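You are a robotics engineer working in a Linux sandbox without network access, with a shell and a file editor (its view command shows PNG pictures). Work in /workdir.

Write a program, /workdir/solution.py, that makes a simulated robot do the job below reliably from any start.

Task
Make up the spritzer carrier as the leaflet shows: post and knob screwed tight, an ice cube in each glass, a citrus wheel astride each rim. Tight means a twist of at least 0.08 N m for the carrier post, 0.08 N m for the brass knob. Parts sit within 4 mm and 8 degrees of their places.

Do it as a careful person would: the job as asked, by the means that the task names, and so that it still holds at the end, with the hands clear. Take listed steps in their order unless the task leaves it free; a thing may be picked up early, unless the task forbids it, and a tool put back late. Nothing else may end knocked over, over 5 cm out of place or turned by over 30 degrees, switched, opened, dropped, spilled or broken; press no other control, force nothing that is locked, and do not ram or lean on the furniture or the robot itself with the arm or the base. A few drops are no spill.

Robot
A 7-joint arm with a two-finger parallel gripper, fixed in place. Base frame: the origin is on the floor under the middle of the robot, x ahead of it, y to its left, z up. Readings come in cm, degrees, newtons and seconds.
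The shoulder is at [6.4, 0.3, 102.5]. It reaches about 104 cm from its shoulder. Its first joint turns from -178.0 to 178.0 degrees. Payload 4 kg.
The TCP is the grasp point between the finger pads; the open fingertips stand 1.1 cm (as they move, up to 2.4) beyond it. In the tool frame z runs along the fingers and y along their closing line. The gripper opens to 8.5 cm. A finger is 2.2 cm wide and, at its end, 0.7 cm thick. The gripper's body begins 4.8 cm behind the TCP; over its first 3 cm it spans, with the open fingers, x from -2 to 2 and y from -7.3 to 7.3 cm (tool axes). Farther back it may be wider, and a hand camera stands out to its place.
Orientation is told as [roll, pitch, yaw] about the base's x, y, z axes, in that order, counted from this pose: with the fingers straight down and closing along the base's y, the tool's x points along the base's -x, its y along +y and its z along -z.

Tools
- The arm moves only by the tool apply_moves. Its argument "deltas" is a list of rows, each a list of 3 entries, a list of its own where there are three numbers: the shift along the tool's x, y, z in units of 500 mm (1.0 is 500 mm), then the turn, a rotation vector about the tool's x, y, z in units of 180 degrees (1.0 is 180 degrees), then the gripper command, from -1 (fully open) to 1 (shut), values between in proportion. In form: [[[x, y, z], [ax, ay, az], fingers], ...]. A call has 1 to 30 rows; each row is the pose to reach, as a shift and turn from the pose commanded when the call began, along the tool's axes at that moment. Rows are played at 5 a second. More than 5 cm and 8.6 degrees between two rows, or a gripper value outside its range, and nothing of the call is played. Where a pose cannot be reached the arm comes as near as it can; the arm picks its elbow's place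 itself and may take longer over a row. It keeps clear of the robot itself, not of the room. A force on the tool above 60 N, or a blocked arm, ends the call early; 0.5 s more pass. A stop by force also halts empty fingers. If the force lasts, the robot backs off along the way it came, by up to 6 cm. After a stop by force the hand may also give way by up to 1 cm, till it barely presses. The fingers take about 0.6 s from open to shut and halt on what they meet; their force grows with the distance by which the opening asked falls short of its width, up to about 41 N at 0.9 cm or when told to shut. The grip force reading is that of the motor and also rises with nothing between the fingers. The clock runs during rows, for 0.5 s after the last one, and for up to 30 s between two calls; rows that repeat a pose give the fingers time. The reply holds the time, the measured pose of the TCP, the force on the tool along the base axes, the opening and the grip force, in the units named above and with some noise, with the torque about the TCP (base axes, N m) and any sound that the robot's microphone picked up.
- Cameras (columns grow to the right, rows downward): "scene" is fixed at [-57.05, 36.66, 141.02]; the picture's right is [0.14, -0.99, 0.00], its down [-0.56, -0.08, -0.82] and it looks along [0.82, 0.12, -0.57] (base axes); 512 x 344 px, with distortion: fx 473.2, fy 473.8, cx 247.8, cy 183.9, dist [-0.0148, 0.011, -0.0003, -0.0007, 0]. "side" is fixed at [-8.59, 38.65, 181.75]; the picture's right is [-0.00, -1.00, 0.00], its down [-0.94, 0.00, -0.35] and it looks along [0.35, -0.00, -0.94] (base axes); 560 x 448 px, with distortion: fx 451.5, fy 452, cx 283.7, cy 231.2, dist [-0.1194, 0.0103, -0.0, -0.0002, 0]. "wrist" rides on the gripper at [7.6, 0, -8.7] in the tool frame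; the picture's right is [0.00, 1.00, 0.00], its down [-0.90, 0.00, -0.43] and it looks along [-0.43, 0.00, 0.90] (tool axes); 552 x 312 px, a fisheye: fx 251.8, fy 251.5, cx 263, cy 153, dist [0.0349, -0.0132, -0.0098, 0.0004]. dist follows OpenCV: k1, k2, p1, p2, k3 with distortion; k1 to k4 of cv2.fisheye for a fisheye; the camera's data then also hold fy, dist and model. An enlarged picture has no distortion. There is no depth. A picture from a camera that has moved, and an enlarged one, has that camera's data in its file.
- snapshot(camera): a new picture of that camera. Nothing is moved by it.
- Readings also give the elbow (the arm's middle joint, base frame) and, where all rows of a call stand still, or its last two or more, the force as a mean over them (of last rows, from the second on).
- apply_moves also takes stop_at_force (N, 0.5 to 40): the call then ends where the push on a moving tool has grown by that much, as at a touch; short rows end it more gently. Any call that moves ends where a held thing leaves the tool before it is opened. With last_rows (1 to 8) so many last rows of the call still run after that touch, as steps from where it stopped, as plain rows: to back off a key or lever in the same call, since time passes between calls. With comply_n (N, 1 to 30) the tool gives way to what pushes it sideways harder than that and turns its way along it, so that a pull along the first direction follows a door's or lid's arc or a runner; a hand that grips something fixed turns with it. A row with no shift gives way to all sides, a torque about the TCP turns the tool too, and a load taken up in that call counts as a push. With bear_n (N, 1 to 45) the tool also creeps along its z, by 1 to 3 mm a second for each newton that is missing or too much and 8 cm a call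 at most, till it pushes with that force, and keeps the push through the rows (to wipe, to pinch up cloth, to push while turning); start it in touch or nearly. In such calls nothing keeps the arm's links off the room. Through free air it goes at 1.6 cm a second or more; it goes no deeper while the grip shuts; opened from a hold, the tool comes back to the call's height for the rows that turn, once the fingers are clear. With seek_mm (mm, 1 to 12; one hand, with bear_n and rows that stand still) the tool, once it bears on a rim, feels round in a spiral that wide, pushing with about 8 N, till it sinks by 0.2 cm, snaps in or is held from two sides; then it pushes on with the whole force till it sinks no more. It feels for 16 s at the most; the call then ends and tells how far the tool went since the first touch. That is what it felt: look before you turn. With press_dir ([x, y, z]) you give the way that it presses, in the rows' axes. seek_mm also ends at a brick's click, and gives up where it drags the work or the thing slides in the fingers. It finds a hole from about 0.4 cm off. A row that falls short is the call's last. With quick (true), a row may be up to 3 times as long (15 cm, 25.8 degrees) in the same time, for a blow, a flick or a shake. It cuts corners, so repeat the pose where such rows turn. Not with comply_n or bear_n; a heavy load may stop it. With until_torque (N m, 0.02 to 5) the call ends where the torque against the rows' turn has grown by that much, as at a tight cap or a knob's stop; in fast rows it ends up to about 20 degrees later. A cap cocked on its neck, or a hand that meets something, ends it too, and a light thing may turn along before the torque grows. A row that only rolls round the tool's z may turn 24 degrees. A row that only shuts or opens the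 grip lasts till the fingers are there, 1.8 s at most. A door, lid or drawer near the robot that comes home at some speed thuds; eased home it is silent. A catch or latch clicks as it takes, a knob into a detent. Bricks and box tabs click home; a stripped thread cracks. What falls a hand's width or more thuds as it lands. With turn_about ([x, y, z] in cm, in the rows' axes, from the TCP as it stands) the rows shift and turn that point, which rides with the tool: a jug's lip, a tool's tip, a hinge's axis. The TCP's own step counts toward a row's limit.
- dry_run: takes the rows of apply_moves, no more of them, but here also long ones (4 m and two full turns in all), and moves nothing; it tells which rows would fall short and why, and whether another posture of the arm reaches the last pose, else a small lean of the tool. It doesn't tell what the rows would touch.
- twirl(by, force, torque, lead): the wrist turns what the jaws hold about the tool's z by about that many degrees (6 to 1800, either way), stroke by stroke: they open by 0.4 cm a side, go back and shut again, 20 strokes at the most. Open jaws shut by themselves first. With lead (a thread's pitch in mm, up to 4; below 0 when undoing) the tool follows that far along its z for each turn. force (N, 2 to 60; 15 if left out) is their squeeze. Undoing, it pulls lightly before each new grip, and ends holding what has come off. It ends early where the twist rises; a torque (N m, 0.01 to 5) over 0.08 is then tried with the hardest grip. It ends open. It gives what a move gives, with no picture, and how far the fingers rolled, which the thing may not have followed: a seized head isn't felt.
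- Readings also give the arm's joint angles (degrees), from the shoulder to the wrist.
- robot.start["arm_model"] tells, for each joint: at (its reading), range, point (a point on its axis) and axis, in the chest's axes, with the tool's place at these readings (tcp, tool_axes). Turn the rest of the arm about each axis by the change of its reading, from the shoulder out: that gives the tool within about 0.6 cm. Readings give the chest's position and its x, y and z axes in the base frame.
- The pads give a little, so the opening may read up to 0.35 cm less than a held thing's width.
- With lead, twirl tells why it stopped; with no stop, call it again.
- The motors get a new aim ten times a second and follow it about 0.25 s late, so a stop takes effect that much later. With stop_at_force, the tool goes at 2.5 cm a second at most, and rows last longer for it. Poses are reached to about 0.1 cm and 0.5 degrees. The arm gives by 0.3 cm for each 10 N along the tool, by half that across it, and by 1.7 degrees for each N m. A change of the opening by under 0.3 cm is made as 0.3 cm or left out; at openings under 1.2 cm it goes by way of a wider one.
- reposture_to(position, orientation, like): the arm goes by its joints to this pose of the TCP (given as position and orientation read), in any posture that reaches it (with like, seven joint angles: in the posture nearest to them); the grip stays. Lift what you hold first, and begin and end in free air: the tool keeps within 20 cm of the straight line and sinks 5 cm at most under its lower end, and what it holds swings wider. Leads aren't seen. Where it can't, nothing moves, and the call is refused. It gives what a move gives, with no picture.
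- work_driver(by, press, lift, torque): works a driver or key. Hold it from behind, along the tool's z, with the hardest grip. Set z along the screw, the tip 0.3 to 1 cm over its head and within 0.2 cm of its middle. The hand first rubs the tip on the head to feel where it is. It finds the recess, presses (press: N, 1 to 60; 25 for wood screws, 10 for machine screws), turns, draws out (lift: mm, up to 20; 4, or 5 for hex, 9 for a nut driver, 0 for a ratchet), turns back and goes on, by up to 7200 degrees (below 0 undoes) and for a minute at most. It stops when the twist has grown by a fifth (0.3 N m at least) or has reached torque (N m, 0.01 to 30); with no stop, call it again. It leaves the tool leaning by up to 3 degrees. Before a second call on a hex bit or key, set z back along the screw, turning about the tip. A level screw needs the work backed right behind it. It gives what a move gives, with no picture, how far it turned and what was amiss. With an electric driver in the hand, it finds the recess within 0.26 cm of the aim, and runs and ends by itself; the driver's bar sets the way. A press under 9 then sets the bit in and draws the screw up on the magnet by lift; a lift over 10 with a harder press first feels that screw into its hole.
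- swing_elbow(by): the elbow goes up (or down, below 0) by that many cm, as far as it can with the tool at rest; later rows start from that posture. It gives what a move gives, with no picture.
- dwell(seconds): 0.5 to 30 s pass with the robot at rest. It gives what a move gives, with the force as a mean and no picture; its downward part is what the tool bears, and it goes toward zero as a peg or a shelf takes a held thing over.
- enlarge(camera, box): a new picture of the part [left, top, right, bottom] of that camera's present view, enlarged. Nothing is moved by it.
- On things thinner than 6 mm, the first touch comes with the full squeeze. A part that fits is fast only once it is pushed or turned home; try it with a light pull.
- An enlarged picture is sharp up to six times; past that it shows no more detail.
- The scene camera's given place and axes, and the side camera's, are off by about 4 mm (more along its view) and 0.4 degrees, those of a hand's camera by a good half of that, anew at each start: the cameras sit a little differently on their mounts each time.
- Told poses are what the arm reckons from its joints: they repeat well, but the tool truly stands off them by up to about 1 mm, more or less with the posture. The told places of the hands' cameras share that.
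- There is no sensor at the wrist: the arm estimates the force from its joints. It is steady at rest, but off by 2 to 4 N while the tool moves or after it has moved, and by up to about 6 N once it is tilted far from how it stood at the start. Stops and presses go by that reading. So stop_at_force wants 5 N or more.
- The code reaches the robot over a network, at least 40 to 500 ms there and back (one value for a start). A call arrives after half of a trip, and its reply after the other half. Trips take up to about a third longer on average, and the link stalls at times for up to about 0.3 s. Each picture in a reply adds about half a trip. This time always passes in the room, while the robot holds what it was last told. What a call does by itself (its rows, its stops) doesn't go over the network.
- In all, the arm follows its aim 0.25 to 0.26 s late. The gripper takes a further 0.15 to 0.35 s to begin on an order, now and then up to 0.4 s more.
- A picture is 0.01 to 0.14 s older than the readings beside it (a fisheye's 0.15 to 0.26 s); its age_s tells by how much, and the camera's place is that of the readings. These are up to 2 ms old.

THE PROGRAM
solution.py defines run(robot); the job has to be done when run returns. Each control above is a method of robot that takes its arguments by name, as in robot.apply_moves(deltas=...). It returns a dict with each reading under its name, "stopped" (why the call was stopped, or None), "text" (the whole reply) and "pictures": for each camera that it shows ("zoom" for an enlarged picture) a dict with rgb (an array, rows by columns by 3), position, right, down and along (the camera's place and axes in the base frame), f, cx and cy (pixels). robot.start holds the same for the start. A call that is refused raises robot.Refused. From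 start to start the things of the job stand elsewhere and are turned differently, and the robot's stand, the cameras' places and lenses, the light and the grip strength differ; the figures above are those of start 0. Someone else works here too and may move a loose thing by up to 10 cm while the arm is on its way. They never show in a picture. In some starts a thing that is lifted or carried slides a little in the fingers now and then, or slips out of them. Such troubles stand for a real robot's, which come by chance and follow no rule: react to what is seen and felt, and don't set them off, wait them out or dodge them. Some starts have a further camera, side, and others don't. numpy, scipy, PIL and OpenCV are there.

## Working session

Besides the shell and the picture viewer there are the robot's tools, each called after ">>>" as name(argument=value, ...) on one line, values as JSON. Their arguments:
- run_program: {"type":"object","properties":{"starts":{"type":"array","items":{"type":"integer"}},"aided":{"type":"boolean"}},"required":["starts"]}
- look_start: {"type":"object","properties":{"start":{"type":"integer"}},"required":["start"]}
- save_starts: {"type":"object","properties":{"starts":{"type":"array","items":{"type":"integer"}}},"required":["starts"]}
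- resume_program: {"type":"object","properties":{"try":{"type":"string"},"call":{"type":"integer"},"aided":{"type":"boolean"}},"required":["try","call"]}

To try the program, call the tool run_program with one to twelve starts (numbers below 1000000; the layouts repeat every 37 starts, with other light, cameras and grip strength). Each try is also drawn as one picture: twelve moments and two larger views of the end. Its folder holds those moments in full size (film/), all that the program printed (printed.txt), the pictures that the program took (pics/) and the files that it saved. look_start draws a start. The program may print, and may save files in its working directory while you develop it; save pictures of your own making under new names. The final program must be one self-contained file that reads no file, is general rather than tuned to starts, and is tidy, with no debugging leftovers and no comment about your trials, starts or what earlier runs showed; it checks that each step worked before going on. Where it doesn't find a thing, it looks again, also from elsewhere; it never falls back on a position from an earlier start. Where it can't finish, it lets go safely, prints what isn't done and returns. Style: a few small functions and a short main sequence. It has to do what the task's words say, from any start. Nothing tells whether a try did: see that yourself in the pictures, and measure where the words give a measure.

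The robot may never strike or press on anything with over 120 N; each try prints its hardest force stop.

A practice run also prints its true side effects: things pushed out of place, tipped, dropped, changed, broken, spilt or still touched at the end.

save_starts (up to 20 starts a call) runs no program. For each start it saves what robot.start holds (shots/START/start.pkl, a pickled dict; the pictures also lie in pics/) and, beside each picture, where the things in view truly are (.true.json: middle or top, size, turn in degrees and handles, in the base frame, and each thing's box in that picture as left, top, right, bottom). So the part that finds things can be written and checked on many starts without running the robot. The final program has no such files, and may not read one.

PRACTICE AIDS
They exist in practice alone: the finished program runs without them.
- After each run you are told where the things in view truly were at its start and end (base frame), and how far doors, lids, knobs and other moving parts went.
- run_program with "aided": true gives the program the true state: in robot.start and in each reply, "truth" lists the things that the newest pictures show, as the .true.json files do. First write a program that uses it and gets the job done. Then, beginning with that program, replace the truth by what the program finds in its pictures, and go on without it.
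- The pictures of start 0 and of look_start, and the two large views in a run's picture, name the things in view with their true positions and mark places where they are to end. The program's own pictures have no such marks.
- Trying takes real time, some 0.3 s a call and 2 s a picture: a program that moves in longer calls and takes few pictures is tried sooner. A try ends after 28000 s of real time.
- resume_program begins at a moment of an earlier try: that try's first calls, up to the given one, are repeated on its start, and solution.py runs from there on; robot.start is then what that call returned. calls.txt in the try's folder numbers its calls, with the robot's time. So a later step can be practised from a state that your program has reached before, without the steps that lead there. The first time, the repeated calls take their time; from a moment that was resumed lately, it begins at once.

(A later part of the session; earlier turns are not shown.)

```bash
cd /workdir; cat src/a_geom.py src/b_shapes.py src/c_vision.py
```

```text
"""Makes up the spritzer carrier: post, knob, four glasses, four ice cubes, four citrus wheels.

Lengths are in cm and angles in degrees. A pose is a 4 x 4 matrix in the base frame.
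"""
from collections import Counter, namedtuple
from contextlib import suppress
from functools import cache, partial
from itertools import chain, islice, product

import cv2
import numpy as np
from scipy import ndimage
from scipy.spatial import ConvexHull, KDTree
from scipy.spatial.transform import Rotation

TABLE = 74.0
UP = np.array([0.0, 0.0, 1.0])
inv, norm = np.linalg.inv, np.linalg.norm


class Trouble(Exception):
    """A step did not work as planned."""


# ---------------------------------------------------------------- geometry

def wrap(angle, period=360.0):
    return (angle + period / 2) % period - period / 2


def heading(angle):
    return np.array([np.cos(np.radians(angle)), np.sin(np.radians(angle)), 0.0])


def bearing(vector):
    return np.degrees(np.arctan2(vector[1], vector[0]))


def angle_between(a, b):
    return np.degrees(np.arccos(np.clip(a @ b / norm(a) / norm(b), -1, 1)))


def corner(a, b, opposite):
    """A triangle's angle between its sides a and b."""
    return np.degrees(np.arccos((a * a + b * b - opposite ** 2) / (2 * a * b)))


def shift(x=0.0, y=0.0, z=0.0):
    pose = np.eye(4)
    pose[:3, 3] = x, y, z
    return pose


def turn(axis, angle):
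    i, j = {"x": (1, 2), "y": (2, 0), "z": (0, 1)}[axis]
    c, s = np.cos(np.radians(angle)), np.sin(np.radians(angle))
    pose = np.eye(4)
    pose[i, i], pose[i, j], pose[j, i], pose[j, j] = c, -s, s, c
    return pose


def nudge(six):
    """The pose made of a shift and a rotation vector."""
    pose = shift(*six[:3])
    pose[:3, :3] = cv2.Rodrigues(np.radians(np.asarray(six[3:], float)))[0]
    return pose


def difference(a, b):
    """Shift and rotation vector that lead from pose a to pose b, in a's axes."""
    step = inv(a) @ b
    return np.r_[step[:3, 3], Rotation.from_matrix(step[:3, :3]).as_rotvec(degrees=True)]


def near(a, b, distance, angle):
    six = difference(a, b)
    return norm(six[:3]) <= distance and norm(six[3:]) <= angle


def straight(a, b, stride):
    """The poses that lead from a to b in steps of at most the stride and 7.5 degrees."""
    six = difference(a, b)
    count = int(max(norm(six[:3]) / stride, norm(six[3:]) / 7.5)) + 1
    return [a @ nudge(six * k / count) for k in range(1, count + 1)]


def apply(pose, points):
    return np.asarray(points) @ pose[:3, :3].T + pose[:3, 3]


def outside(region, points):
    """How far the points lie outside the region's convex outline, seen from above."""
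    sides = ConvexHull(region[:, :2]).equations
    return (points[..., :2] @ sides[:, :2].T + sides[:, 2]).max(axis=-1)


def raised(pose, height):
    return shift(z=height) @ pose


def hand(side, lean=0.0):
    """Tool axes with the camera toward the bearing side and the fingers leaning that way."""
    return turn("z", side) @ turn("x", 180) @ turn("y", lean)


# ---------------------------------------------------------------- shapes
# A shape is a list of convex parts, each given by its corner points. A thing's own frame
# has its origin in the middle of its foot (a wheel's in its hub) and z pointing to its top.

def box(xs, ys, zs):
    return np.array(list(product(xs, ys, zs)), float)


def rings(*profile, at=(0.0, 0.0), n=40):
    """Points on circles, given as (radius, height), round an upright axis."""
    a = np.linspace(0, 2 * np.pi, n, endpoint=False)
    return np.vstack([np.c_[at[0] + r * np.cos(a), at[1] + r * np.sin(a), np.full(n, z)] for r, z in profile])


def rounded_cube(half, radius):
    ball = np.array([p for p in product((-1, 0, 1), repeat=3) if any(p)], float)
    ball *= radius / norm(ball, axis=1)[:, None]
    inner = (radius - half, half - radius)
    corners = (box(inner, inner, inner)[:, None] + ball).reshape(-1, 3)
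    return corners[ConvexHull(corners).vertices]


DECK, POCKET_FLOOR, CARRIER_STUD = 2.8, 1.2, 1.2
POST_HEIGHT, POST_STUD = 12.5, 1.0
GLASS_HEIGHT, GLASS_FLOOR, RIM_RADIUS, WHEEL_SLOT = 8.5, 0.9, 2.73, 0.7
POCKETS = 5.39 * np.array([(1, 1), (-1, 1), (-1, -1), (1, -1)])

SHAPES = {
    "carrier": [box((-9.8, 9.8), (-9.8, 9.8), (0, DECK))],
    "post": [rings((1.48, 0), (1.48, 1.42), (0.88, 2.05)), rings((0.88, 2.05), (0.88, 8.55)),
             rings((0.88, 8.55), (1.27, 9.15), (1.27, POST_HEIGHT)),
             rings((0.36, POST_HEIGHT), (0.36, POST_HEIGHT + POST_STUD))],
    "knob": [rings((1.87, 1.55), (1.87, 2.8), (1.3, 3.05), (0.3, 3.3)), rings((1.18, 0), (1.18, 1.55))],
    "glass": [rings((2.9, 0), (2.9, GLASS_HEIGHT))],
    "cube": [rounded_cube(1.37, 0.2) + 1.4 * UP],
    "wheel": [apply(turn("x", 90), rings((2.38, -0.39), (2.38, 0.39)))],
    "rack": [box((-3, 3), (-3.2, 3.2), (-2.9, -2.4)), box((-0.15, 0.15), (-3.2, 3.2), (-2.4, 0.7))],
    "dish": [box((-4, 4), (-4, 4), (-0.5, 0.7))],
    "leaflet": [np.vstack([box((-21, 21), (0, 0.5), (0,)), box((-21, 21), (14.3, 14.8), (26.5,))]),
                box((-21, 21), (0, 19.3), (0, 0.3))],
}


def finger_tip(gap):
    """How far the finger tips stand beyond the tool point at this opening."""
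    return np.sqrt(32.5 - (gap / 2 - 0.6) ** 2) - 3.28


def finger_shape(gap):
    y, z = gap / 2, finger_tip(gap)
    one = [box((-1.1, 1.1), (y, y + 0.7), (z - 3.8, z)),
           box((-0.8, 0.8), (y + 0.7, y + 1.3), (z - 3.8, z - 0.7)),
           np.vstack([box((-1.4, 1.4), (y, y + 3.1), (z - 4.3,)), box((-1.4, 1.4), (y, y + 1.4), (z - 3.6,)),
                      box((-2, 2), (1.0, 6.9), (-7.3,))])]
    return one + [part * [1, -1, 1] for part in one] + [box((-2, 2), (-3.5, 3.5), (-8.3, -4.8))]


# ---------------------------------------------------------------- vision
# A thing is known by outlines: parts whose picture stands out in a colour channel by some contrast.

Outline = namedtuple("Outline", "parts channel contrast")
# A look is a thing in one resting pose. It is sought by its signs in a plan at some height and at
# these yaws; then its outlines are fitted with some play.
Look = namedtuple("Look", "outlines signs rest height blur yaws play")
FLAT, ROUND = (1, 1, 0, 0, 0, 10), (1, 1, 0, 0, 0, 0)
# Shares of an outline that has to meet edges in the pictures.
LIKELY, FAIR, SURE = 0.3, 0.45, 0.55
OUTLINES = {
    "carrier": [Outline(SHAPES["carrier"], "warm", 0.5),
                Outline([rings((2.98, DECK), at=at) for at in POCKETS], "dark", 0.25)],
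    "post": [Outline(SHAPES["post"], "warm", 0.5)],
    "knob": [Outline(SHAPES["knob"], "yellow", 0.9)],
    "glass": [Outline([rings((2.9, GLASS_HEIGHT))], "dark", 0.3), Outline([rings((2.62, GLASS_HEIGHT))], "light", 0.3)],
    "cube": [Outline(SHAPES["cube"], "cool", 0.1)],
    "wheel": [Outline(SHAPES["wheel"], "yellow", 0.8)],
    "leaflet": [Outline(SHAPES["leaflet"][:1], "light", 0.4)],
}
RIM = rings((2.62, GLASS_HEIGHT), (2.9, GLASS_HEIGHT)).reshape(2, -1, 3)
SIGNS = {
    **OUTLINES,
    "post": OUTLINES["post"] + [Outline([rings((1.5, 0), (1.5, 1.5))], "yellow", 0.7)],
    "glass": [Outline([RIM[:, [k - 1, k]].reshape(-1, 3) for k in range(RIM.shape[1])], "dark", 0.8)],
    "cube": OUTLINES["cube"] + [Outline([rings((0.8, 1.4))], "berry", 0.15)],
    "leaflet": [Outline([box((-21, 21), (0, 3), (0,))], "light", 0.4)],
}


def look_of(kind, rest, height, blur, yaws=(0,), play=FLAT):
    return Look(OUTLINES[kind], SIGNS[kind], rest, height, blur, yaws, play)


def lying_glass(tilt, yaws):
    """A glass on its side, or with one end up on something, shows only faint edges."""
    rest = shift(z=2.9 * np.sin(np.radians(tilt)) + 4.25 * np.cos(np.radians(tilt))) @ turn("y", tilt)
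    return Look([Outline(SHAPES["glass"], "dark", 0.1)], [Outline(SHAPES["glass"], "edges", 0.01)],
                rest @ shift(z=-4.25), rest[2, 3], 1.0, yaws, (1, 1, 0.3, 0, 5, 10))


def leaning_post(tilt):
    height, outlines = 1.2 + 6.25 * abs(np.cos(np.radians(tilt))), [Outline(SHAPES["post"], "yellow", 0.3)]
    return Look(outlines, outlines + SIGNS["post"][1:], shift(z=height) @ turn("y", tilt) @ shift(z=-6.25), height,
                0.8, range(0, 360, 8), (1, 1, 0.4, 0, 6, 10))


def leaning_wheel(tilt):
    rest = shift(z=2.38 * np.cos(np.radians(tilt)) + 0.39 * abs(np.sin(np.radians(tilt)))) @ turn("x", tilt)
    return look_of("wheel", rest, rest[2, 3] + 0.5, 0.8, range(0, 180, 15), (1, 1, 0.2, 12, 0, 10))


def on_deck(looks):
    return [look._replace(rest=raised(look.rest, DECK), height=look.height + DECK) for look in looks]


# Things as they are laid out.
LOOKS = {
    "carrier": look_of("carrier", shift(), DECK, 1.5, range(0, 90, 6)),
    "post": look_of("post", shift(-6.75, 0, 1.5) @ turn("y", 91), 1.5, 0.8, range(0, 360, 8), (1, 1, 0.1, 0, 1.5, 10)),
    "knob": look_of("knob", shift(), 2.2, 0.8, play=ROUND),
    "glass": look_of("glass", shift(), GLASS_HEIGHT, 0.35, play=ROUND),
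    "cube": look_of("cube", shift(z=0.5), 1.9, 0.7, range(0, 90, 15)),
    "wheel": look_of("wheel", shift(z=2.95), 3.6, 0.8, range(0, 180, 15)),
    "leaflet": look_of("leaflet", shift(), 0.0, 1.5),
}
# Things on the bare table, as they are set down there and as they may lie after a fall.
ON_TABLE = {
    "post": [LOOKS["post"]],
    "knob": [LOOKS["knob"],
             look_of("knob", shift(-1.5, 0, 1.09) @ turn("y", 66), 1.9, 0.8, range(0, 360, 15), (1, 1, 0.1, 0, 3, 20))],
    "glass": [LOOKS["glass"], lying_glass(90, range(0, 180, 10)), lying_glass(68, range(0, 360, 10))],
    "cube": [look_of("cube", shift(), 1.4, 0.7, range(0, 90, 15))],
    "wheel": [look_of("wheel", shift(z=2.38), 3.0, 0.8, range(0, 180, 15)),
              look_of("wheel", shift(z=0.4) @ turn("x", 90), 0.8, 0.8, play=ROUND)],
}
# Things that have fallen against something, or onto the carrier's wood.
ASKEW = {"post": [leaning_post(tilt) for tilt in (90, 72, 108)],
         "wheel": [leaning_wheel(tilt) for tilt in (0, 40, -40, 75, -75)]}


def colour_cast(pictures):
    """The camera's tint, as log ratios of red to green and green to blue, taken from the grey table."""
    logs = np.log(np.concatenate([p["rgb"][:2 * len(p["rgb"]) // 3].reshape(-1, 3) for p in pictures]) + 4.0)
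    return np.median(logs[:, :2] - logs[:, 1:], axis=0)


def camera_pose(picture):
    return np.vstack([np.c_[picture["right"], picture["down"], picture["along"], picture["position"]], [0, 0, 0, 1]])


def edges(rgb):
    light = np.log(cv2.GaussianBlur(rgb.astype(np.float32), (0, 0), 0.8) + 4).mean(axis=2)
    return np.minimum(abs(light - cv2.GaussianBlur(light, (0, 0), 2.5)), 0.05)


class View:
    """An enlarged picture from the hand's camera. The mount corrects the camera's told place, screens hide
    parts of the view, and edges that an earlier picture from the same place shows too are left out."""

    def __init__(self, picture, cast, mount, screens):
        self.told, self.mount = camera_pose(picture), mount
        self.f, self.centre = picture["f"], np.array([picture["cx"], picture["cy"]])
        logs = np.log(cv2.GaussianBlur(picture["rgb"].astype(np.float32), (0, 0), 0.8) + 4)
        red, yellow = logs[..., 0] - logs[..., 1] - float(cast[0]), logs[..., 1] - logs[..., 2] - float(cast[1])
        light = logs.mean(axis=2)
        self.channels = {"light": light, "dark": -light, "red": red, "yellow": np.clip(yellow, 0, 1),
                         "warm": np.clip(red + np.minimum(yellow, 0.4), -0.1, 0.7),
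                         "cool": np.clip(-yellow - np.minimum(red, 0), -0.1, 0.25),
                         "berry": np.clip(red - yellow, -0.05, 0.3), "edges": edges(picture["rgb"])}
        if "earlier" in picture:
            old = cv2.dilate(cv2.GaussianBlur(edges(picture["earlier"]), (0, 0), 1), np.ones((3, 3)))
            self.channels["edges"] = np.maximum(self.channels["edges"] - old, 0)
        self.clear = np.pad(np.ones(np.array(light.shape) - 2, np.float32), 1)
        for part in screens:
            corners = np.clip(self.project(part), -5e3, 5e3).astype(np.int32)
            cv2.fillConvexPoly(self.clear, cv2.convexHull(corners), 0)
        self.clear = cv2.erode(self.clear, np.ones((11, 11)))

    def project(self, points):
        seen = apply(inv(self.told @ self.mount), points)
        return self.centre + self.f * seen[..., :2] / np.maximum(seen[..., 2:], 0.5)

    def read(self, channel, pixels):
        image = self.clear if channel == "clear" else self.channels[channel]
        return cv2.remap(image, pixels.astype(np.float32), None, cv2.INTER_LINEAR, borderMode=cv2.BORDER_REPLICATE)

    def silhouette(self, parts, pose):
        """Points of the parts that make their visible outline, and its outward normals in the picture."""
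        hulls = []
        for part in parts:
            pixels = self.project(apply(pose, part)).astype(np.float32)
            order = cv2.convexHull(pixels, returnPoints=False).ravel()
            hulls.append((part[order], pixels[order]))
        points, normals = [], []
        for own, (corners, pixels) in enumerate(hulls):
            sides = np.roll(pixels, -1, axis=0) - pixels
            lengths = norm(sides, axis=1) + 1e-6
            marks = np.r_[0, np.cumsum(lengths)]
            along = np.linspace(0, marks[-1], int(np.clip(marks[-1] / 5, 8, 120)), endpoint=False)
            i = np.searchsorted(marks, along, side="right") - 1
            share = ((along - marks[i]) / lengths[i])[:, None]
            point = corners[i] * (1 - share) + np.roll(corners, -1, axis=0)[i] * share
            pixel = self.project(apply(pose, point))
            keep = self.read("clear", pixel[None])[0] > 0.5
            for other, (_, hull) in enumerate(hulls):
                if other != own:
                    keep &= [cv2.pointPolygonTest(hull, tuple(p), True) < -1.5 for p in pixel]
            points.append(point[keep])
            normals.append((sides[i, ::-1] * [1, -1] / lengths[i, None])[keep])
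        return np.vstack(points), np.vstack(normals)

    def trace(self, outline, pose, reach):
        """The picture's edges within reach of an outline, or None where too little of it is in view."""
        points, normals = self.silhouette(outline.parts, pose)
        if len(points) < 6:
            return None
        scale = self.f / max(apply(inv(self.told) @ pose, points)[:, 2].mean(), 1.0)
        width = int(np.clip(reach * scale, 2, 80))
        offsets = np.arange(-width - 3, width + 3.1, 0.5)
        pixels = self.project(apply(pose, points))
        across = pixels[:, None] + offsets[:, None] * normals[:, None]
        profile = sum(self.read(outline.channel, across + k * (normals[:, ::-1] * [1, -1])[:, None])
                      for k in (-1.5, 0, 1.5)) / 3
        slope = -8 * ndimage.gaussian_filter1d(profile, 2.0, axis=1, order=1)[:, 5:-5] / outline.contrast
        before, peak, after = slope[:, :-2], slope[:, 1:-1], slope[:, 2:]
        merit = (peak >= before) * (peak > after) * peak * (1 - 0.3 * (offsets[6:-6] / width) ** 2)
        best = np.arange(len(merit)), merit.argmax(axis=1)
        place = offsets[6 + best[1]] + 0.25 * ((before - after) / np.minimum(before - 2 * peak + after, -1e-6))[best]
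        is_edge = merit[best] > 0.25
        return Trace(self, points, normals, pixels + (place * is_edge)[:, None] * normals, is_edge, scale)


class Trace(namedtuple("Trace", "view points normals pixels is_edge scale")):
    def misses(self, pose):
        """How far the outline at this pose lies from the edges, in units of what they can tell."""
        apart = ((self.view.project(apply(pose, self.points)) - self.pixels) * self.normals).sum(axis=1)
        return np.where(self.is_edge, apart / (0.7 + 0.03 * self.scale), 100.0)


def settle(misses, start, spread, slack):
    """Robust least squares; spread tells how far each unknown is expected to stray from zero."""
    x, stiffness = start.copy(), 1 / np.maximum(spread, 1e-6) ** 2
    for _ in range(4):
        r = misses(x)
        slopes = np.stack([(misses(x + 1e-3 * e) - r) / 1e-3 if s else 0 * r
                           for e, s in zip(np.eye(len(x)), spread)], axis=1)
        weights = 0.2 / (1 + (r / slack) ** 2) ** 2
        x -= np.linalg.solve(slopes.T * weights @ slopes + np.diag(stiffness), slopes.T @ (weights * r) + stiffness * x)
    return x


def fit(outlines, views, pose, spread, reach, pivot=None):
    """Move the pose about the pivot till the outlines lie on the pictures' edges. Twelve spreads instead
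    of six fit the camera's mount too. Returns the pose and the share of the outline that met an edge."""
    pivot = pose if pivot is None else pivot
    spread, mount = np.array(spread, float), views[0].mount

    def placed(x):
        if len(x) > 6:
            for view in views:
                view.mount = mount @ nudge(x[6:])
        return pivot @ nudge(x[:6]) @ inv(pivot) @ pose

    def misses(x):
        where = placed(x)
        return np.concatenate([trace.misses(where) for trace in traces])

    x = np.zeros(len(spread))
    for stride in np.geomspace(reach, 0.12, 4):
        traces = [t for view in views for o in outlines if (t := view.trace(o, placed(x), stride))]
        if not traces:
            return pose, 0.0
        x = settle(misses, x, spread, 1 + 10 * stride)
    hits = abs(misses(x)) < 2
    return placed(x), hits.sum() / (len(hits) + 5)


def best_first(found):
    """Finds, each with the share of its outline that was seen, in the order of that share."""
    return sorted(found, key=lambda find: -find[1])


def seen_from_above(views, channel, grid):
    """The views' mean picture on a level grid of points, and where any of them shows it."""
    total, count = 0.0, 0.0
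    for view in views:
        pixels = view.project(grid)
        clear = view.read("clear", pixels)
        total, count = total + clear * view.read(channel, pixels), count + clear
    seen = count > 0.5
    nearest = ndimage.distance_transform_edt(~seen, return_distances=False, return_indices=True)
    return (total / np.maximum(count, 0.5))[tuple(nearest)], seen


def stencil(outline, pose, blur, step):
    """A filter that gives 1 where the outline's plan stands out by its contrast."""
    plans = [apply(pose, part)[:, :2] for part in outline.parts]
    grid = level_grid((0, 0), max(abs(plan).max() for plan in plans) + 3 * blur, 1.0, step)
    image = np.clip(0.5 - np.min([outside(plan, grid) for plan in plans], axis=0) / step, 0, 1).astype(np.float32)
    edge = image - cv2.GaussianBlur(image, (0, 0), blur / step)
    return edge / (edge * image).sum() / outline.contrast


def level_grid(centre, radius, height, step):
    steps = step * np.arange(-int(radius / step), int(radius / step) + 1)
    x, y = np.meshgrid(centre[0] + steps, centre[1] + steps)
    return np.dstack([x, y, np.full_like(x, height)])


def search(look, views, centre, radius, count):
    """Up to count fitted poses of a thing within a radius, as (pose, share of its outline seen), best first."""
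    step = min(look.blur / 2, 0.5)
    size = max(norm(apply(look.rest, part)[:, :2], axis=1).max() for o in look.outlines for part in o.parts)
    grid = level_grid(centre, radius + size, TABLE + look.height, step)
    plans = [seen_from_above(views, outline.channel, grid) for outline in look.signs]
    scores = np.array([np.min([cv2.filter2D(plan, -1, stencil(o, turn("z", yaw) @ look.rest, look.blur, step))
                               for o, (plan, _) in zip(look.signs, plans)], axis=0) for yaw in look.yaws])
    score = scores.max(axis=0) * plans[0][1] * (norm(grid[..., :2] - centre[:2], axis=2) <= radius)
    found = []
    while len(found) < count and score.max() > 0.15:
        cell = np.unravel_index(score.argmax(), score.shape)
        frame = shift(*grid[cell][:2], TABLE) @ turn("z", look.yaws[scores[:, cell[0], cell[1]].argmax()])
        found.append(fit(look.outlines, views, frame @ look.rest, look.play, look.blur, frame))
        score[norm(grid - grid[cell], axis=2) < max(2.5, size / 2)] = 0
    return best_first(found)


def find_slot(views, pose):
    """The flat wheel's pose, rolled till its slot lies on the dullest spoke of its upper face."""
    angles = np.arange(0, 360, 2)
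    spokes = np.array([apply(turn("y", angle), [(0, 0.39, -r) for r in (0.8, 1.1, 1.4, 1.7)]) for angle in angles])
    vivid = sum(seen_from_above(views, channel, apply(pose, spokes))[0] for channel in ("light", "yellow"))
    return pose @ turn("y", angles[ndimage.gaussian_filter1d(vivid.mean(axis=1), 4, mode="wrap").argmin()])


def find_ice(view, floor):
    """The middle of the bluish patch over a glass's floor, as a shift from that floor's middle, or None."""
    grid = level_grid((0, 0), 2.4, 1.4, 0.1)
    patch = (seen_from_above([view], "cool", apply(floor, grid))[0] > 0.02) & (norm(grid[..., :2], axis=2) < 2.4)
    return shift(*grid[patch].mean(axis=0)[:2]) if patch.mean() > 0.12 else None


def find_held_ice(view, floor, yaw):
    """The pose of the ice on a held glass's floor, or None. The wall bends the light, so only the mouth is used."""
    mouth = view.project(apply(floor, rings((2.5, GLASS_HEIGHT - GLASS_FLOOR)))).astype(np.int32)
    view.clear = cv2.fillConvexPoly(np.zeros_like(view.clear), mouth, 1)
    height = floor[2, 3] - TABLE
    look = Look(OUTLINES["cube"], OUTLINES["cube"], shift(z=height), height + 2.7, 0.5, (yaw,), (0.5, 0.5, 0, 0, 0, 5))
    return next((pose for pose, share in search(look, [view], floor[:3, 3], 1.0, 1) if share > FAIR), None)


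def find_foot(views, pose):
    """The lying glass's pose, end for end if the thick foot, which bends the light more, is at its other end."""
    poses = pose, pose @ shift(z=GLASS_HEIGHT) @ turn("y", 180)
    band = np.array([box((0,), np.linspace(-2.4, 2.4, 25), np.linspace(0.4, 1.4, 11))])
    return max(poses, key=lambda pose: seen_from_above(views, "edges", apply(pose, band))[0].mean())
```

```bash
cd /workdir; cat src/d_plan.py src/e_arm.py
```

```text
# ---------------------------------------------------------------- reach and clearance

class Kinematics:
    """The arm in its elbow-up posture."""
    LOW = np.array([-100, 0, -1, 16, -150, 18, -162])
    HIGH = np.array([110, 120, 1, 140, 150, 113, 162])

    def __init__(self, start):
        points = np.array(start["arm_model"]["point"])
        self.shoulder = np.array(start["chest position"]) + [points[0, 0], points[0, 1], points[1, 2]]
        self.upper, self.fore = norm(points[3] - points[1]), norm(points[5] - points[3])
        self.hand = norm(start["arm_model"]["tcp"] - points[5])

    def wrist(self, pose):
        return pose[:3, 3] - self.hand * pose[:3, 2] - self.shoulder

    def joints(self, pose):
        wrist = self.wrist(pose)
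        span = np.clip(norm(wrist), 15, self.upper + self.fore - 1e-3)
        q1, q2 = bearing(wrist), angle_between(wrist, UP) - corner(self.upper, span, self.fore)
        q4 = 180 - corner(self.upper, self.fore, span)
        m = (turn("z", q1) @ turn("y", q2 + q4)).T[:3, :3] @ pose[:3, :3]
        return np.array([q1, q2, 0, q4, -bearing(m[:, 2]), angle_between(m[:, 2], UP), -bearing([m[2, 0], -m[2, 1]])])

    def forearm(self, q):
        return (shift(*self.shoulder) @ turn("z", q[0]) @ turn("y", q[1]) @ shift(z=self.upper)
                @ turn("y", q[3]) @ shift(z=self.fore))

    def pose(self, q):
        return self.forearm(q) @ turn("z", -q[4]) @ turn("y", q[5]) @ turn("z", 180 - q[6]) @ shift(z=self.hand)

    def strain(self, pose):
        """Zero for an easy posture, more near a joint's limit, infinite beyond it."""
        q = self.joints(pose)
        room = np.delete(np.minimum(q - self.LOW, self.HIGH - q), 2)
        return np.inf if room.min() < 0 else (np.maximum(1 - room / [10, 12, 8, 20, 8, 25], 0) ** 2).sum()

    def lifted(self, pose, height):
        """The pose raised, and drawn in toward the robot as far as the arm's length demands."""
        pose = raised(pose, height)
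        wrist = self.wrist(pose)
        reach = np.sqrt(max((self.upper + self.fore - 1.0) ** 2 - wrist[2] ** 2, 0))
        return shift(*(min(reach - norm(wrist[:2]), 0) * heading(bearing(wrist)))) @ pose

    def column(self, pose, height):
        """The pose and those above it, a row apart; the hand leans away where a joint is at its end."""
        above = [self.lifted(pose, h) for h in np.linspace(0, height, max(int(height / 2.5 + 1.9), 1))[1:]]
        low, high = np.minimum(self.LOW, self.joints(pose)), np.maximum(self.HIGH, self.joints(pose))
        return [pose] + [self.pose(np.clip(self.joints(p), low, high)) for p in above]

    def between(self, start, goal):
        """Poses from start to goal along a straight line in the joints, each a row apart."""
        a, b = self.joints(start), self.joints(goal)
        fine = [self.pose(a + (b - a) * t) for t in np.linspace(0, 1, 9)]
        steps = abs(np.array([difference(p, q) for p, q in zip(fine, fine[1:])]))
        count = int(8 * max(norm(steps[:, :3], axis=1).max() / 4, norm(steps[:, 3:], axis=1).max() / 7)) + 1
        return [self.pose(a + (b - a) * k / count) for k in range(1, count)] + [goal]


@cache
def hand_boxes(gap):
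    """The hand's half at y > 0 as boxes (x, y and z ranges) in the tool frame."""
    y, z = gap / 2, finger_tip(gap)
    link = np.linspace((y + 3.1, z - 4.6), (6.1 + 0.08 * gap, -5.8 - 0.28 * gap), 4)
    return np.array([[(-1.1, 1.1), (y, y + 0.7), (z - 3.8, z)],
                     [(-0.8, 0.8), (y, y + 1.3), (z - 3.8, z - 0.7)],
                     [(-2.0, 2.0), (y, y + 2.0), (-8.3, z - 3.7)],
                     *([(-1.4, 1.4), (y, out), (low - 1.4, low)] for out, low in link),
                     [(-2.0, 2.0), (-4.0, 4.0), (-10.0, -6.0)],
                     [(-5.6, -3.3), (-1.8, 1.8), (-12.0, -8.2)],
                     [(3.5, 9.8), (-1.6, 1.6), (-12.3, -8.3)],
                     [(3.5, 7.7), (-4.6, 4.6), (-17.5, -13.5)]])


def box_distance(points, boxes):
    beyond = abs(points[:, None] - boxes.mean(axis=2)) - np.ptp(boxes, axis=2) / 2
    return (norm(np.maximum(beyond, 0), axis=2) + np.minimum(beyond.max(axis=2), 0)).min(initial=np.inf)


def rod_distance(points, radius, low, high):
    beyond = np.c_[np.hypot(points[:, 0], points[:, 1]) - radius, np.maximum(low - points[:, 2], points[:, 2] - high)]
    return (norm(np.maximum(beyond, 0), axis=1) + np.minimum(beyond.max(axis=1), 0)).min(initial=np.inf)


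def skin(parts, spacing):
    """Points spread over the surface of a shape."""
    points = []
    for part in parts:
        for triangle in part[ConvexHull(part).simplices]:
            n = int(norm(triangle - np.roll(triangle, 1, axis=0), axis=1).max() / spacing) + 1
            points.append(np.array([(i, j, n - i - j) for i in range(n + 1) for j in range(n + 1 - i)]) / n @ triangle)
    points = np.vstack(points)
    return points[np.unique(np.round(points / spacing), axis=0, return_index=True)[1]]


SKINS = {kind: skin(parts, {"leaflet": 2.0, "dish": 1.2}.get(kind, 0.7))
         for kind, parts in SHAPES.items()}


class Space:
    """What stands on the table, as the arm has to keep clear of it."""

    def __init__(self, kinematics, things):
        self.arm = kinematics
        self.points = np.vstack([apply(thing.pose, SKINS[thing.kind]) for thing in things])
        self.tree = KDTree(self.points)

    def clearance(self, pose, gap, load=None):
        """The least distance of hand, forearm and load (points in the tool frame) from the things."""
        points = apply(inv(pose), self.points)
        tall = self.points[self.points[:, 2] > TABLE + 12]
        least = min(rod_distance(points, 3.75, -14, -8.3), rod_distance(points, 4.7, -self.arm.hand - 5, -14),
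                    rod_distance(apply(inv(self.arm.forearm(self.arm.joints(pose))), tall), 6.5, -self.arm.fore, 5))
        points = points[norm(points - [0, 0, -4], axis=1) < 21]
        if load is not None:
            least = min(least, self.tree.query(apply(pose, load), distance_upper_bound=4)[0].min() - 0.5)
        points[:, 1] = abs(points[:, 1])
        return min(least, box_distance(points, hand_boxes(gap)))

    def cost(self, poses, gap, load=None):
        """How ill the hand fits at these poses, of which the first is the lowest; infinite where it doesn't."""
        strain = max(self.arm.strain(pose) for pose in poses)
        if strain == np.inf or lowest(poses[0], gap) < TABLE + 0.15:
            return np.inf
        least = min(self.clearance(pose, gap, load if k > 1 else None) for k, pose in enumerate(poses))
        return np.inf if least < 0.25 else strain + 2 * max(1 / least - 0.4, 0)

    def route(self, start, goal, gap, load=None):
        """The poses that lead up and over the things, and those that lead down again. A load is carried low."""
        routes = []
        for level in (10.5, 13, 16.5) * (load is not None) + (21.5, 26, 31):
            up, down = (self.arm.column(pose, TABLE + level - lowest(pose, gap, load)) for pose in (start, goal))
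            over = self.arm.between(up[-1], down[-1])
            room = min(min(self.clearance(pose, gap, load), lowest(pose, gap, load) - TABLE - 7) for pose in over)
            routes.append((room, up[1:] + over, down[-2::-1]))
            if room > 2.5:
                break
        room, over, down = max(routes, key=lambda route: route[0])
        if room < 0.8:
            raise Trouble("no clear way for the arm")
        return over, down


def lowest(pose, gap, load=None):
    corners = np.vstack([box(*ranges) for ranges in hand_boxes(gap)])
    points = [corners, corners * [1, -1, 1], rings((4.7, -14), (4.7, -36), n=12)] + ([] if load is None else [load])
    return apply(pose, np.vstack(points))[:, 2].min()


# ---------------------------------------------------------------- grasps

class Grasp(namedtuple("Grasp", "height bite width loose lean cost final twist roll", defaults=(0, 0, True, 0, 0))):
    """A way to hold a thing: where on its axis, how far the finger tips reach past that, its width there,
    the opening that frees it, the fingers' lean against its axis, their twist about it and their own roll.
    Only a final grasp puts a thing into its place; the others set it up or bring it within reach."""

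    @property
    def tool(self):
        """The tool's pose in the thing's frame."""
        axes = hand(self.twist, self.lean) @ turn("z", self.roll)
        return shift(z=self.height) @ axes @ shift(z=self.bite - finger_tip(self.width))


def leaning(height, bite, width, loose, leans, **more):
    return [Grasp(height, bite, width, loose, lean, min(abs(lean) / 12, 3), **more) for lean in leans]


def across_flat_wheel(lean):
    """The fingers span the wheel, with their lower corners just off the table and a little past the hub."""
    sin, cos = abs(np.sin(np.radians(lean))), np.cos(np.radians(lean))
    bite = (0.2 - 1.1 * cos) / sin
    return Grasp(bite * cos - 0.8 * sin, bite, 4.76, 5.8, lean, 3, False, 90)


FROM_ABOVE = {"post": Grasp(11.0, 1.7, 2.54, 4.6), "knob": Grasp(2.2, 1.2, 3.74, 5.6)}
GRASPS = {
    "post": [Grasp(height, bite, width, width + 1.1, lean * sign, cost, final=sign < 0)
             for height, bite, width, cost, leans in ((6.5, 0.5, 1.76, 0, (50, 60, 42, 70, 80, 90)),
                                                      (10.8, 0.5, 2.54, 1, (50, 70, 90)), (4.2, 0.5, 1.76, 1, (70, 90)),
                                                      (6.5, 0.25, 1.76, 2, (90,)))
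             for lean in leans for sign in (1, -1)] + [FROM_ABOVE["post"]]
            + [Grasp(height, 0.4, width, width + 0.8, lean, 5, False)
               for height, width in ((0.7, 2.96), (3.2, 1.76), (11.6, 2.54)) for lean in (90, 70, -70)],
    "knob": [FROM_ABOVE["knob"]] + leaning(2.2, 0.7, 3.74, 4.8, (10, 20, 30, 40, 55, 70, -40, -55, -70), final=False)
            + [Grasp(1.65, 0.3, 3.3, 4.2, 90, 6, False, roll=roll) for roll in (90, -90)]
            + [Grasp(0.3, 0.3, 2.36, 3.2, lean, 5, False) for lean in (90, -90)],
    "glass": leaning(6.7, 1.7, 5.8, 7.6, (0, 5, 10, 20, 30, 40))
             + leaning(5.8, 1.0, 5.8, 7.0, (55, 70, 88, -55, -70, -88), final=False),
    "cube": leaning(2.35, 0.45, 2.8, 4.2, (0, 5, -5, 10, -10, 16)),
    "wheel": leaning(1.6, 0.6, 0.8, 2.6, (0, 5, 10, -8, 16, -16, 22))
             + leaning(1.2, 0.5, 0.8, 2.6, (35, -35, 55, -55), final=False)
             + [across_flat_wheel(lean) for lean in (50, -50, 62, -62, 74, -74)]
             + [Grasp(0, 0.2, 4.76, 5.8, lean, 5, False, 90, roll) for lean in (90, -90) for roll in range(0, 360, 20)],
}
# A lean brings the camera over the held glass's mouth.
LOOKING_IN = [Grasp(6.7, 1.7, 5.8, 7.6, lean, cost) for lean, cost in ((15, 0), (20, 0.5), (10, 1), (5, 4), (0, 5))]
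SYMMETRY = {"carrier": 90, "post": 10, "knob": 15, "glass": 5, "cube": 90, "wheel": 180}
STAND_OFF, DETOUR_COST, GOOD_ENOUGH = 9.0, 1.0, 4.0
Plan = namedtuple("Plan", "cost grasp source target")
NO_PLAN = Plan(np.inf, None, None, None)


def cheaper(*plans):
    return min(plans, key=lambda plan: plan.cost)


def best_spin(space, kind, pose, grasp, picking=False):
    """Of the thing's turns about its axis that make no difference, the one that suits the grasp best."""
    load = apply(inv(grasp.tool), SKINS[kind])
    best = np.inf, None
    for spin in range(0, 360, SYMMETRY[kind]):
        spun = pose @ turn("z", spin)
        tool = spun @ grasp.tool
        slant = (angle_between(tool[:3, 2], -UP) / 45) ** 2 + 3 * abs(tool[2, 1])
        if slant + space.arm.strain(tool) < best[0]:
            poses = [tool] + [space.arm.lifted(tool, h) for h in (3, 7, 12, 18)]
            cost = space.cost(poses, grasp.loose, load)
            if picking and slant + cost < best[0]:
                cost = max(cost, space.cost([tool @ shift(z=-d) for d in (2, 5, STAND_OFF)], grasp.loose))
            best = min(best, (slant + cost, spun), key=lambda item: item[0])
    return best


def free_spots(space, kind, area, rest, yaws):
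    """Resting poses inside the area's outline that leave room round the thing, handiest first."""
    grid = level_grid(area.mean(axis=0), 50, 0.0, 2.0).reshape(-1, 3)
    grid = grid[outside(area, grid) < -3]
    plan_view, spots = KDTree(space.points[:, :2]), []
    for point in grid:
        outward = point - space.arm.shoulder
        for yaw in yaws:
            pose = shift(*point[:2], TABLE) @ turn("z", bearing(-outward) + yaw) @ rest
            room = plan_view.query(apply(pose, SKINS[kind][::5])[:, :2])[0].min()
            if room > 1.5:
                spots.append((min(room, 7) - abs(norm(outward[:2]) - 56) / 5 - abs(wrap(yaw)) / 120, pose))
    chosen = []
    for _, pose in sorted(spots, key=lambda spot: -spot[0]):
        if not any(norm(pose[:3, 3] - other[:3, 3]) < 5 and near(pose, other, 5, 25) for other in chosen):
            chosen.append(pose)
            yield pose


def rank_grasps(space, kind, pose, grasps, picking=False):
    """The grasps that fit a thing at this pose, as (cost, grasp, its pose for that grasp), cheapest first."""
    ranked = [(cost + grasp.cost, grasp, spun) for grasp in grasps
              for cost, spun in [best_spin(space, kind, pose, grasp, picking)] if cost < np.inf]
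    return sorted(ranked, key=lambda item: item[0])


def plan_leg(space, kind, picks, target):
    """The cheapest of the ranked picks that also puts the thing down at the target."""
    best = NO_PLAN
    for cost, grasp, source in picks:
        if cost < best.cost:
            more, spun = best_spin(space, kind, target, grasp)
            best = cheaper(best, Plan(cost + more, grasp, source, spun))
    return best


def plan_move(space, kind, source, target, area):
    """The next leg of a thing's way to the target: straight there, or to a spot where it is taken anew."""
    picks = rank_grasps(space, kind, source, GRASPS[kind], picking=True)
    best = plan_leg(space, kind, [pick for pick in picks if pick[1].final], target)
    if not picks or best.cost < (np.inf if kind in ("cube", "wheel") else GOOD_ENOUGH):
        return best
    places = rank_grasps(space, kind, target, [grasp for grasp in GRASPS[kind] if grasp.final])[:5]
    yaws = (0, 35, -35, 70, -70) if kind in ("post", "wheel") else (0,)
    for spot in islice(free_spots(space, kind, area, ON_TABLE[kind][0].rest, yaws), 40 if places else 0):
        rest = DETOUR_COST + min(cost + best_spin(space, kind, spot, grasp, True)[0] for cost, grasp, _ in places)
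        if rest + picks[0][0] < best.cost:
            first = plan_leg(space, kind, picks[:5], spot)
            best = cheaper(best, first._replace(cost=first.cost + rest))
        if best.cost < DETOUR_COST + places[0][0] + picks[0][0] + 2:
            break
    return best


def plan_shift(space, kind, source, area, rest, suits):
    """A plan that lays a thing down, resting as it does now, at a free spot that suits."""
    picks = rank_grasps(space, kind, source, GRASPS[kind], picking=True)[:5]
    yaws = range(0, 360, 45) if rest[2, 2] < 0.9 else (0,)
    for spot in islice(free_spots(space, kind, area, rest, yaws), 24 if picks else 0):
        plan = plan_leg(space, kind, picks, spot)
        if plan.grasp and suits(spot):
            return plan
    return NO_PLAN


def plan_drag(space, thing, area):
    """The shut fingers' pose on a thing's top, and a step that draws it to where it lies freer and handier."""
    points = apply(thing.pose, SKINS[thing.kind])
    top = points[points[:, 2] > points[:, 2].max() - 0.15].mean(axis=0)

    def merit(step):
        room = sum(min(space.tree.query(points + share * step)[0].min(), 5) for share in (0.15, 0.3, 0.6, 1))
        return room - abs(norm((top + step - space.arm.shoulder)[:2]) - 56) / 2 - max(outside(area, top + step), 0)

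    tools = [shift(*top) @ hand(side, lean) @ shift(aside, 0, -finger_tip(0)) for side in range(0, 360, 15)
             for lean, aside in ((0, 0), (0, 0.7), (0, -0.7), (15, 0.7), (30, 0.7), (45, 0.7), (-15, -0.7))]
    for step in sorted((6 * heading(way) for way in range(0, 360, 15)), key=merit, reverse=True)[:6]:
        costs = [space.cost([shift(*share * step) @ space.arm.lifted(tool, height) for height in (0, 4, 10)
                             for share in (0, 0.5, 1)], 0) + norm(tool[:2, 3] - top[:2]) / 4 for tool in tools]
        if min(costs) < np.inf:
            return tools[np.argmin(costs)], step
    raise Trouble(f"the {thing.kind} is out of reach")


def plan_handling(space, glass, grasps, motion):
    """The cheapest grasp on a standing glass that leaves room for a motion, which maps the tool's pose to a path."""
    best = NO_PLAN
    for grasp, spin in product(grasps, range(0, 360, 5)):
        spun = glass @ turn("z", spin)
        tool = spun @ grasp.tool
        if grasp.cost + space.cost([tool], grasp.loose) < best.cost:
            path = [tool, *motion(tool)]
            path += [space.arm.lifted(pose, height) for pose in (tool, path[-1]) for height in (3, 8)]
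            best = cheaper(best, Plan(grasp.cost + space.cost(path, grasp.loose), grasp, spun, spun))
    return best


# ---------------------------------------------------------------- the arm

OPEN, DOWNWARD = 8.5, np.diag([-1.0, 1.0, -1.0])
WIDE_VIEW = (0.21, 0.0, 0.74, 0.8)
FELL_SHORT = "the arm fell short"


class Arm(Kinematics):
    """Moves the tool and takes pictures. The load is the skin of what it holds, in the tool frame."""

    def __init__(self, robot):
        super().__init__(robot.start)
        self.robot, self.gap, self.load = robot, OPEN, None
        self.note(robot.start)
        self.lens = robot.start["pictures"]["wrist"]
        self.camera = inv(self.at) @ camera_pose(self.lens)

    def note(self, reply, aim=None):
        """Keep the measured pose, and the commanded one that the next rows count from."""
        self.reply, self.at = reply, shift(*reply["position"])
        self.at[:3, :3] = Rotation.from_euler("xyz", reply["orientation"], degrees=True).as_matrix() @ DOWNWARD
        reached = aim is not None and not reply.get("stopped") and near(aim, self.at, 0.3, 1.0)
        self.aim = aim @ nudge(0.3 * difference(aim, self.at)) if reached else self.at

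    def play(self, poses, stride=4.5, **options):
        """Run through the poses in rows of at most the stride; returns why the motion was stopped, or None."""
        poses = [row for a, b in zip([self.aim] + poses, poses) for row in straight(a, b, stride)]
        for first in range(0, len(poses), 30):
            part = poses[first:first + 30]
            steps = [difference(self.aim, pose) for pose in part]
            fingers = float(np.clip(1 - 2 * self.gap / OPEN, -1, 1))
            rows = [[(step[:3] / 50).tolist(), (step[3:] / 180).tolist(), fingers] for step in steps]
            self.note(self.robot.apply_moves(deltas=rows, **options), part[-1])
            if "left the tool" in (self.reply["stopped"] or ""):
                raise Trouble("the thing has slipped from the fingers")
            if self.reply["stopped"] or not near(self.at, part[-1], 2.0, 5.0):
                return self.reply["stopped"] or FELL_SHORT

    def follow(self, poses, stride=4.5):
        """Move through free air and make sure of arriving."""
        stopped = self.play(poses + poses[-1:], stride)
        if stopped or not near(self.at, poses[-1], 0.35, 1.5):
            raise Trouble(stopped or FELL_SHORT)

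    def move(self, goal, stride=3.0):
        self.follow([goal], stride)

    def feel(self, goal, stride=0.5):
        """Move toward the goal till something is touched; returns how far short of it the tool stands."""
        for _ in range(3):
            before = self.at
            if not self.play([goal], stride, stop_at_force=6) or near(before, self.at, 0.3, 5):
                break
        return norm(self.at[:3, 3] - goal[:3, 3])

    def seek(self):
        """Press down and feel round for a hole."""
        self.play([self.aim] * 3, bear_n=8, seek_mm=6, press_dir=(-self.aim[2, :3]).tolist())

    def reposture(self, goal):
        """Go to the goal by the joints, ending in the elbow-up posture."""
        if self.at[2, 3] < TABLE + 21:
            raise Trouble("the hand is too low to swing round")
        angles = Rotation.from_matrix(goal[:3, :3] @ DOWNWARD).as_euler("xyz", degrees=True)
        self.note(self.robot.reposture_to(position=goal[:3, 3].tolist(), orientation=angles.tolist(),
                                          like=self.joints(goal).tolist()), goal)

    def raise_elbow(self):
        """Undo the elbow's drift to the side, with the tool at rest."""
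        if abs(self.reply["joint angles"][2]) > 40:
            self.note(self.robot.swing_elbow(by=30), self.aim)

    def cross(self, goal, space):
        """Go up and over the things till above the goal; returns the poses that lead down to it."""
        for _ in range(3):
            over, down = space.route(self.aim, goal, self.gap, self.load)
            stopped = self.play(over + over[-1:])
            if stopped not in (None, FELL_SHORT):
                break
            self.raise_elbow()
            if not stopped:
                return down
        raise Trouble(stopped)

    def travel(self, goal, space):
        if near(self.aim, goal, 3, 8):
            self.move(goal, 1.0)
        elif down := self.cross(goal, space):
            self.follow(down)

    def twirl(self):
        """Screw the thing between the fingers on by two turns; tells whether it has become tight."""
        self.note(self.robot.twirl(by=720, force=30, torque=0.2, lead=1.25))
        self.gap = self.reply["finger_gap"]
        return "rose to the torque" in (self.reply["stopped"] or "")

    def grip(self, gap):
        self.gap = gap
        self.play([self.aim] * 5)

    def pinch(self, gap):
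        """Shut the fingers on a thing, and go on shutting if they rebound from their first touch."""
        try:
            self.grip(gap)
        except Trouble:
            self.grip(gap)

    def picture(self, points=None):
        """An enlarged picture round the points, or a wide one of all that the fingers leave in view."""
        size = np.array(self.lens["rgb"].shape[1::-1])
        low, high = size * WIDE_VIEW[:2], size * WIDE_VIEW[2:]
        if points is not None:
            rays = apply(inv(self.at @ self.camera), points)
            aside = norm(rays[:, :2], axis=1, keepdims=True) + 1e-9
            pixels = self.lens["f"] * np.arctan2(aside, rays[:, 2:]) * rays[:, :2] / aside
            middle = (pixels.min(axis=0) + pixels.max(axis=0)) / 2 + [self.lens["cx"], self.lens["cy"]]
            half = np.clip(np.ptp(pixels, axis=0).max() / 2 + 10, 40, size[1] / 2 - 6)
            middle = np.clip(middle, half, size - half)
            low, high = middle - half, middle + half
        picture = self.robot.enlarge(camera="wrist", box=[int(v) for v in (*low, *high)])["pictures"]["zoom"]
        return dict(picture, fingers=[apply(self.at, part) for part in finger_shape(self.reply["finger_gap"])])
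```

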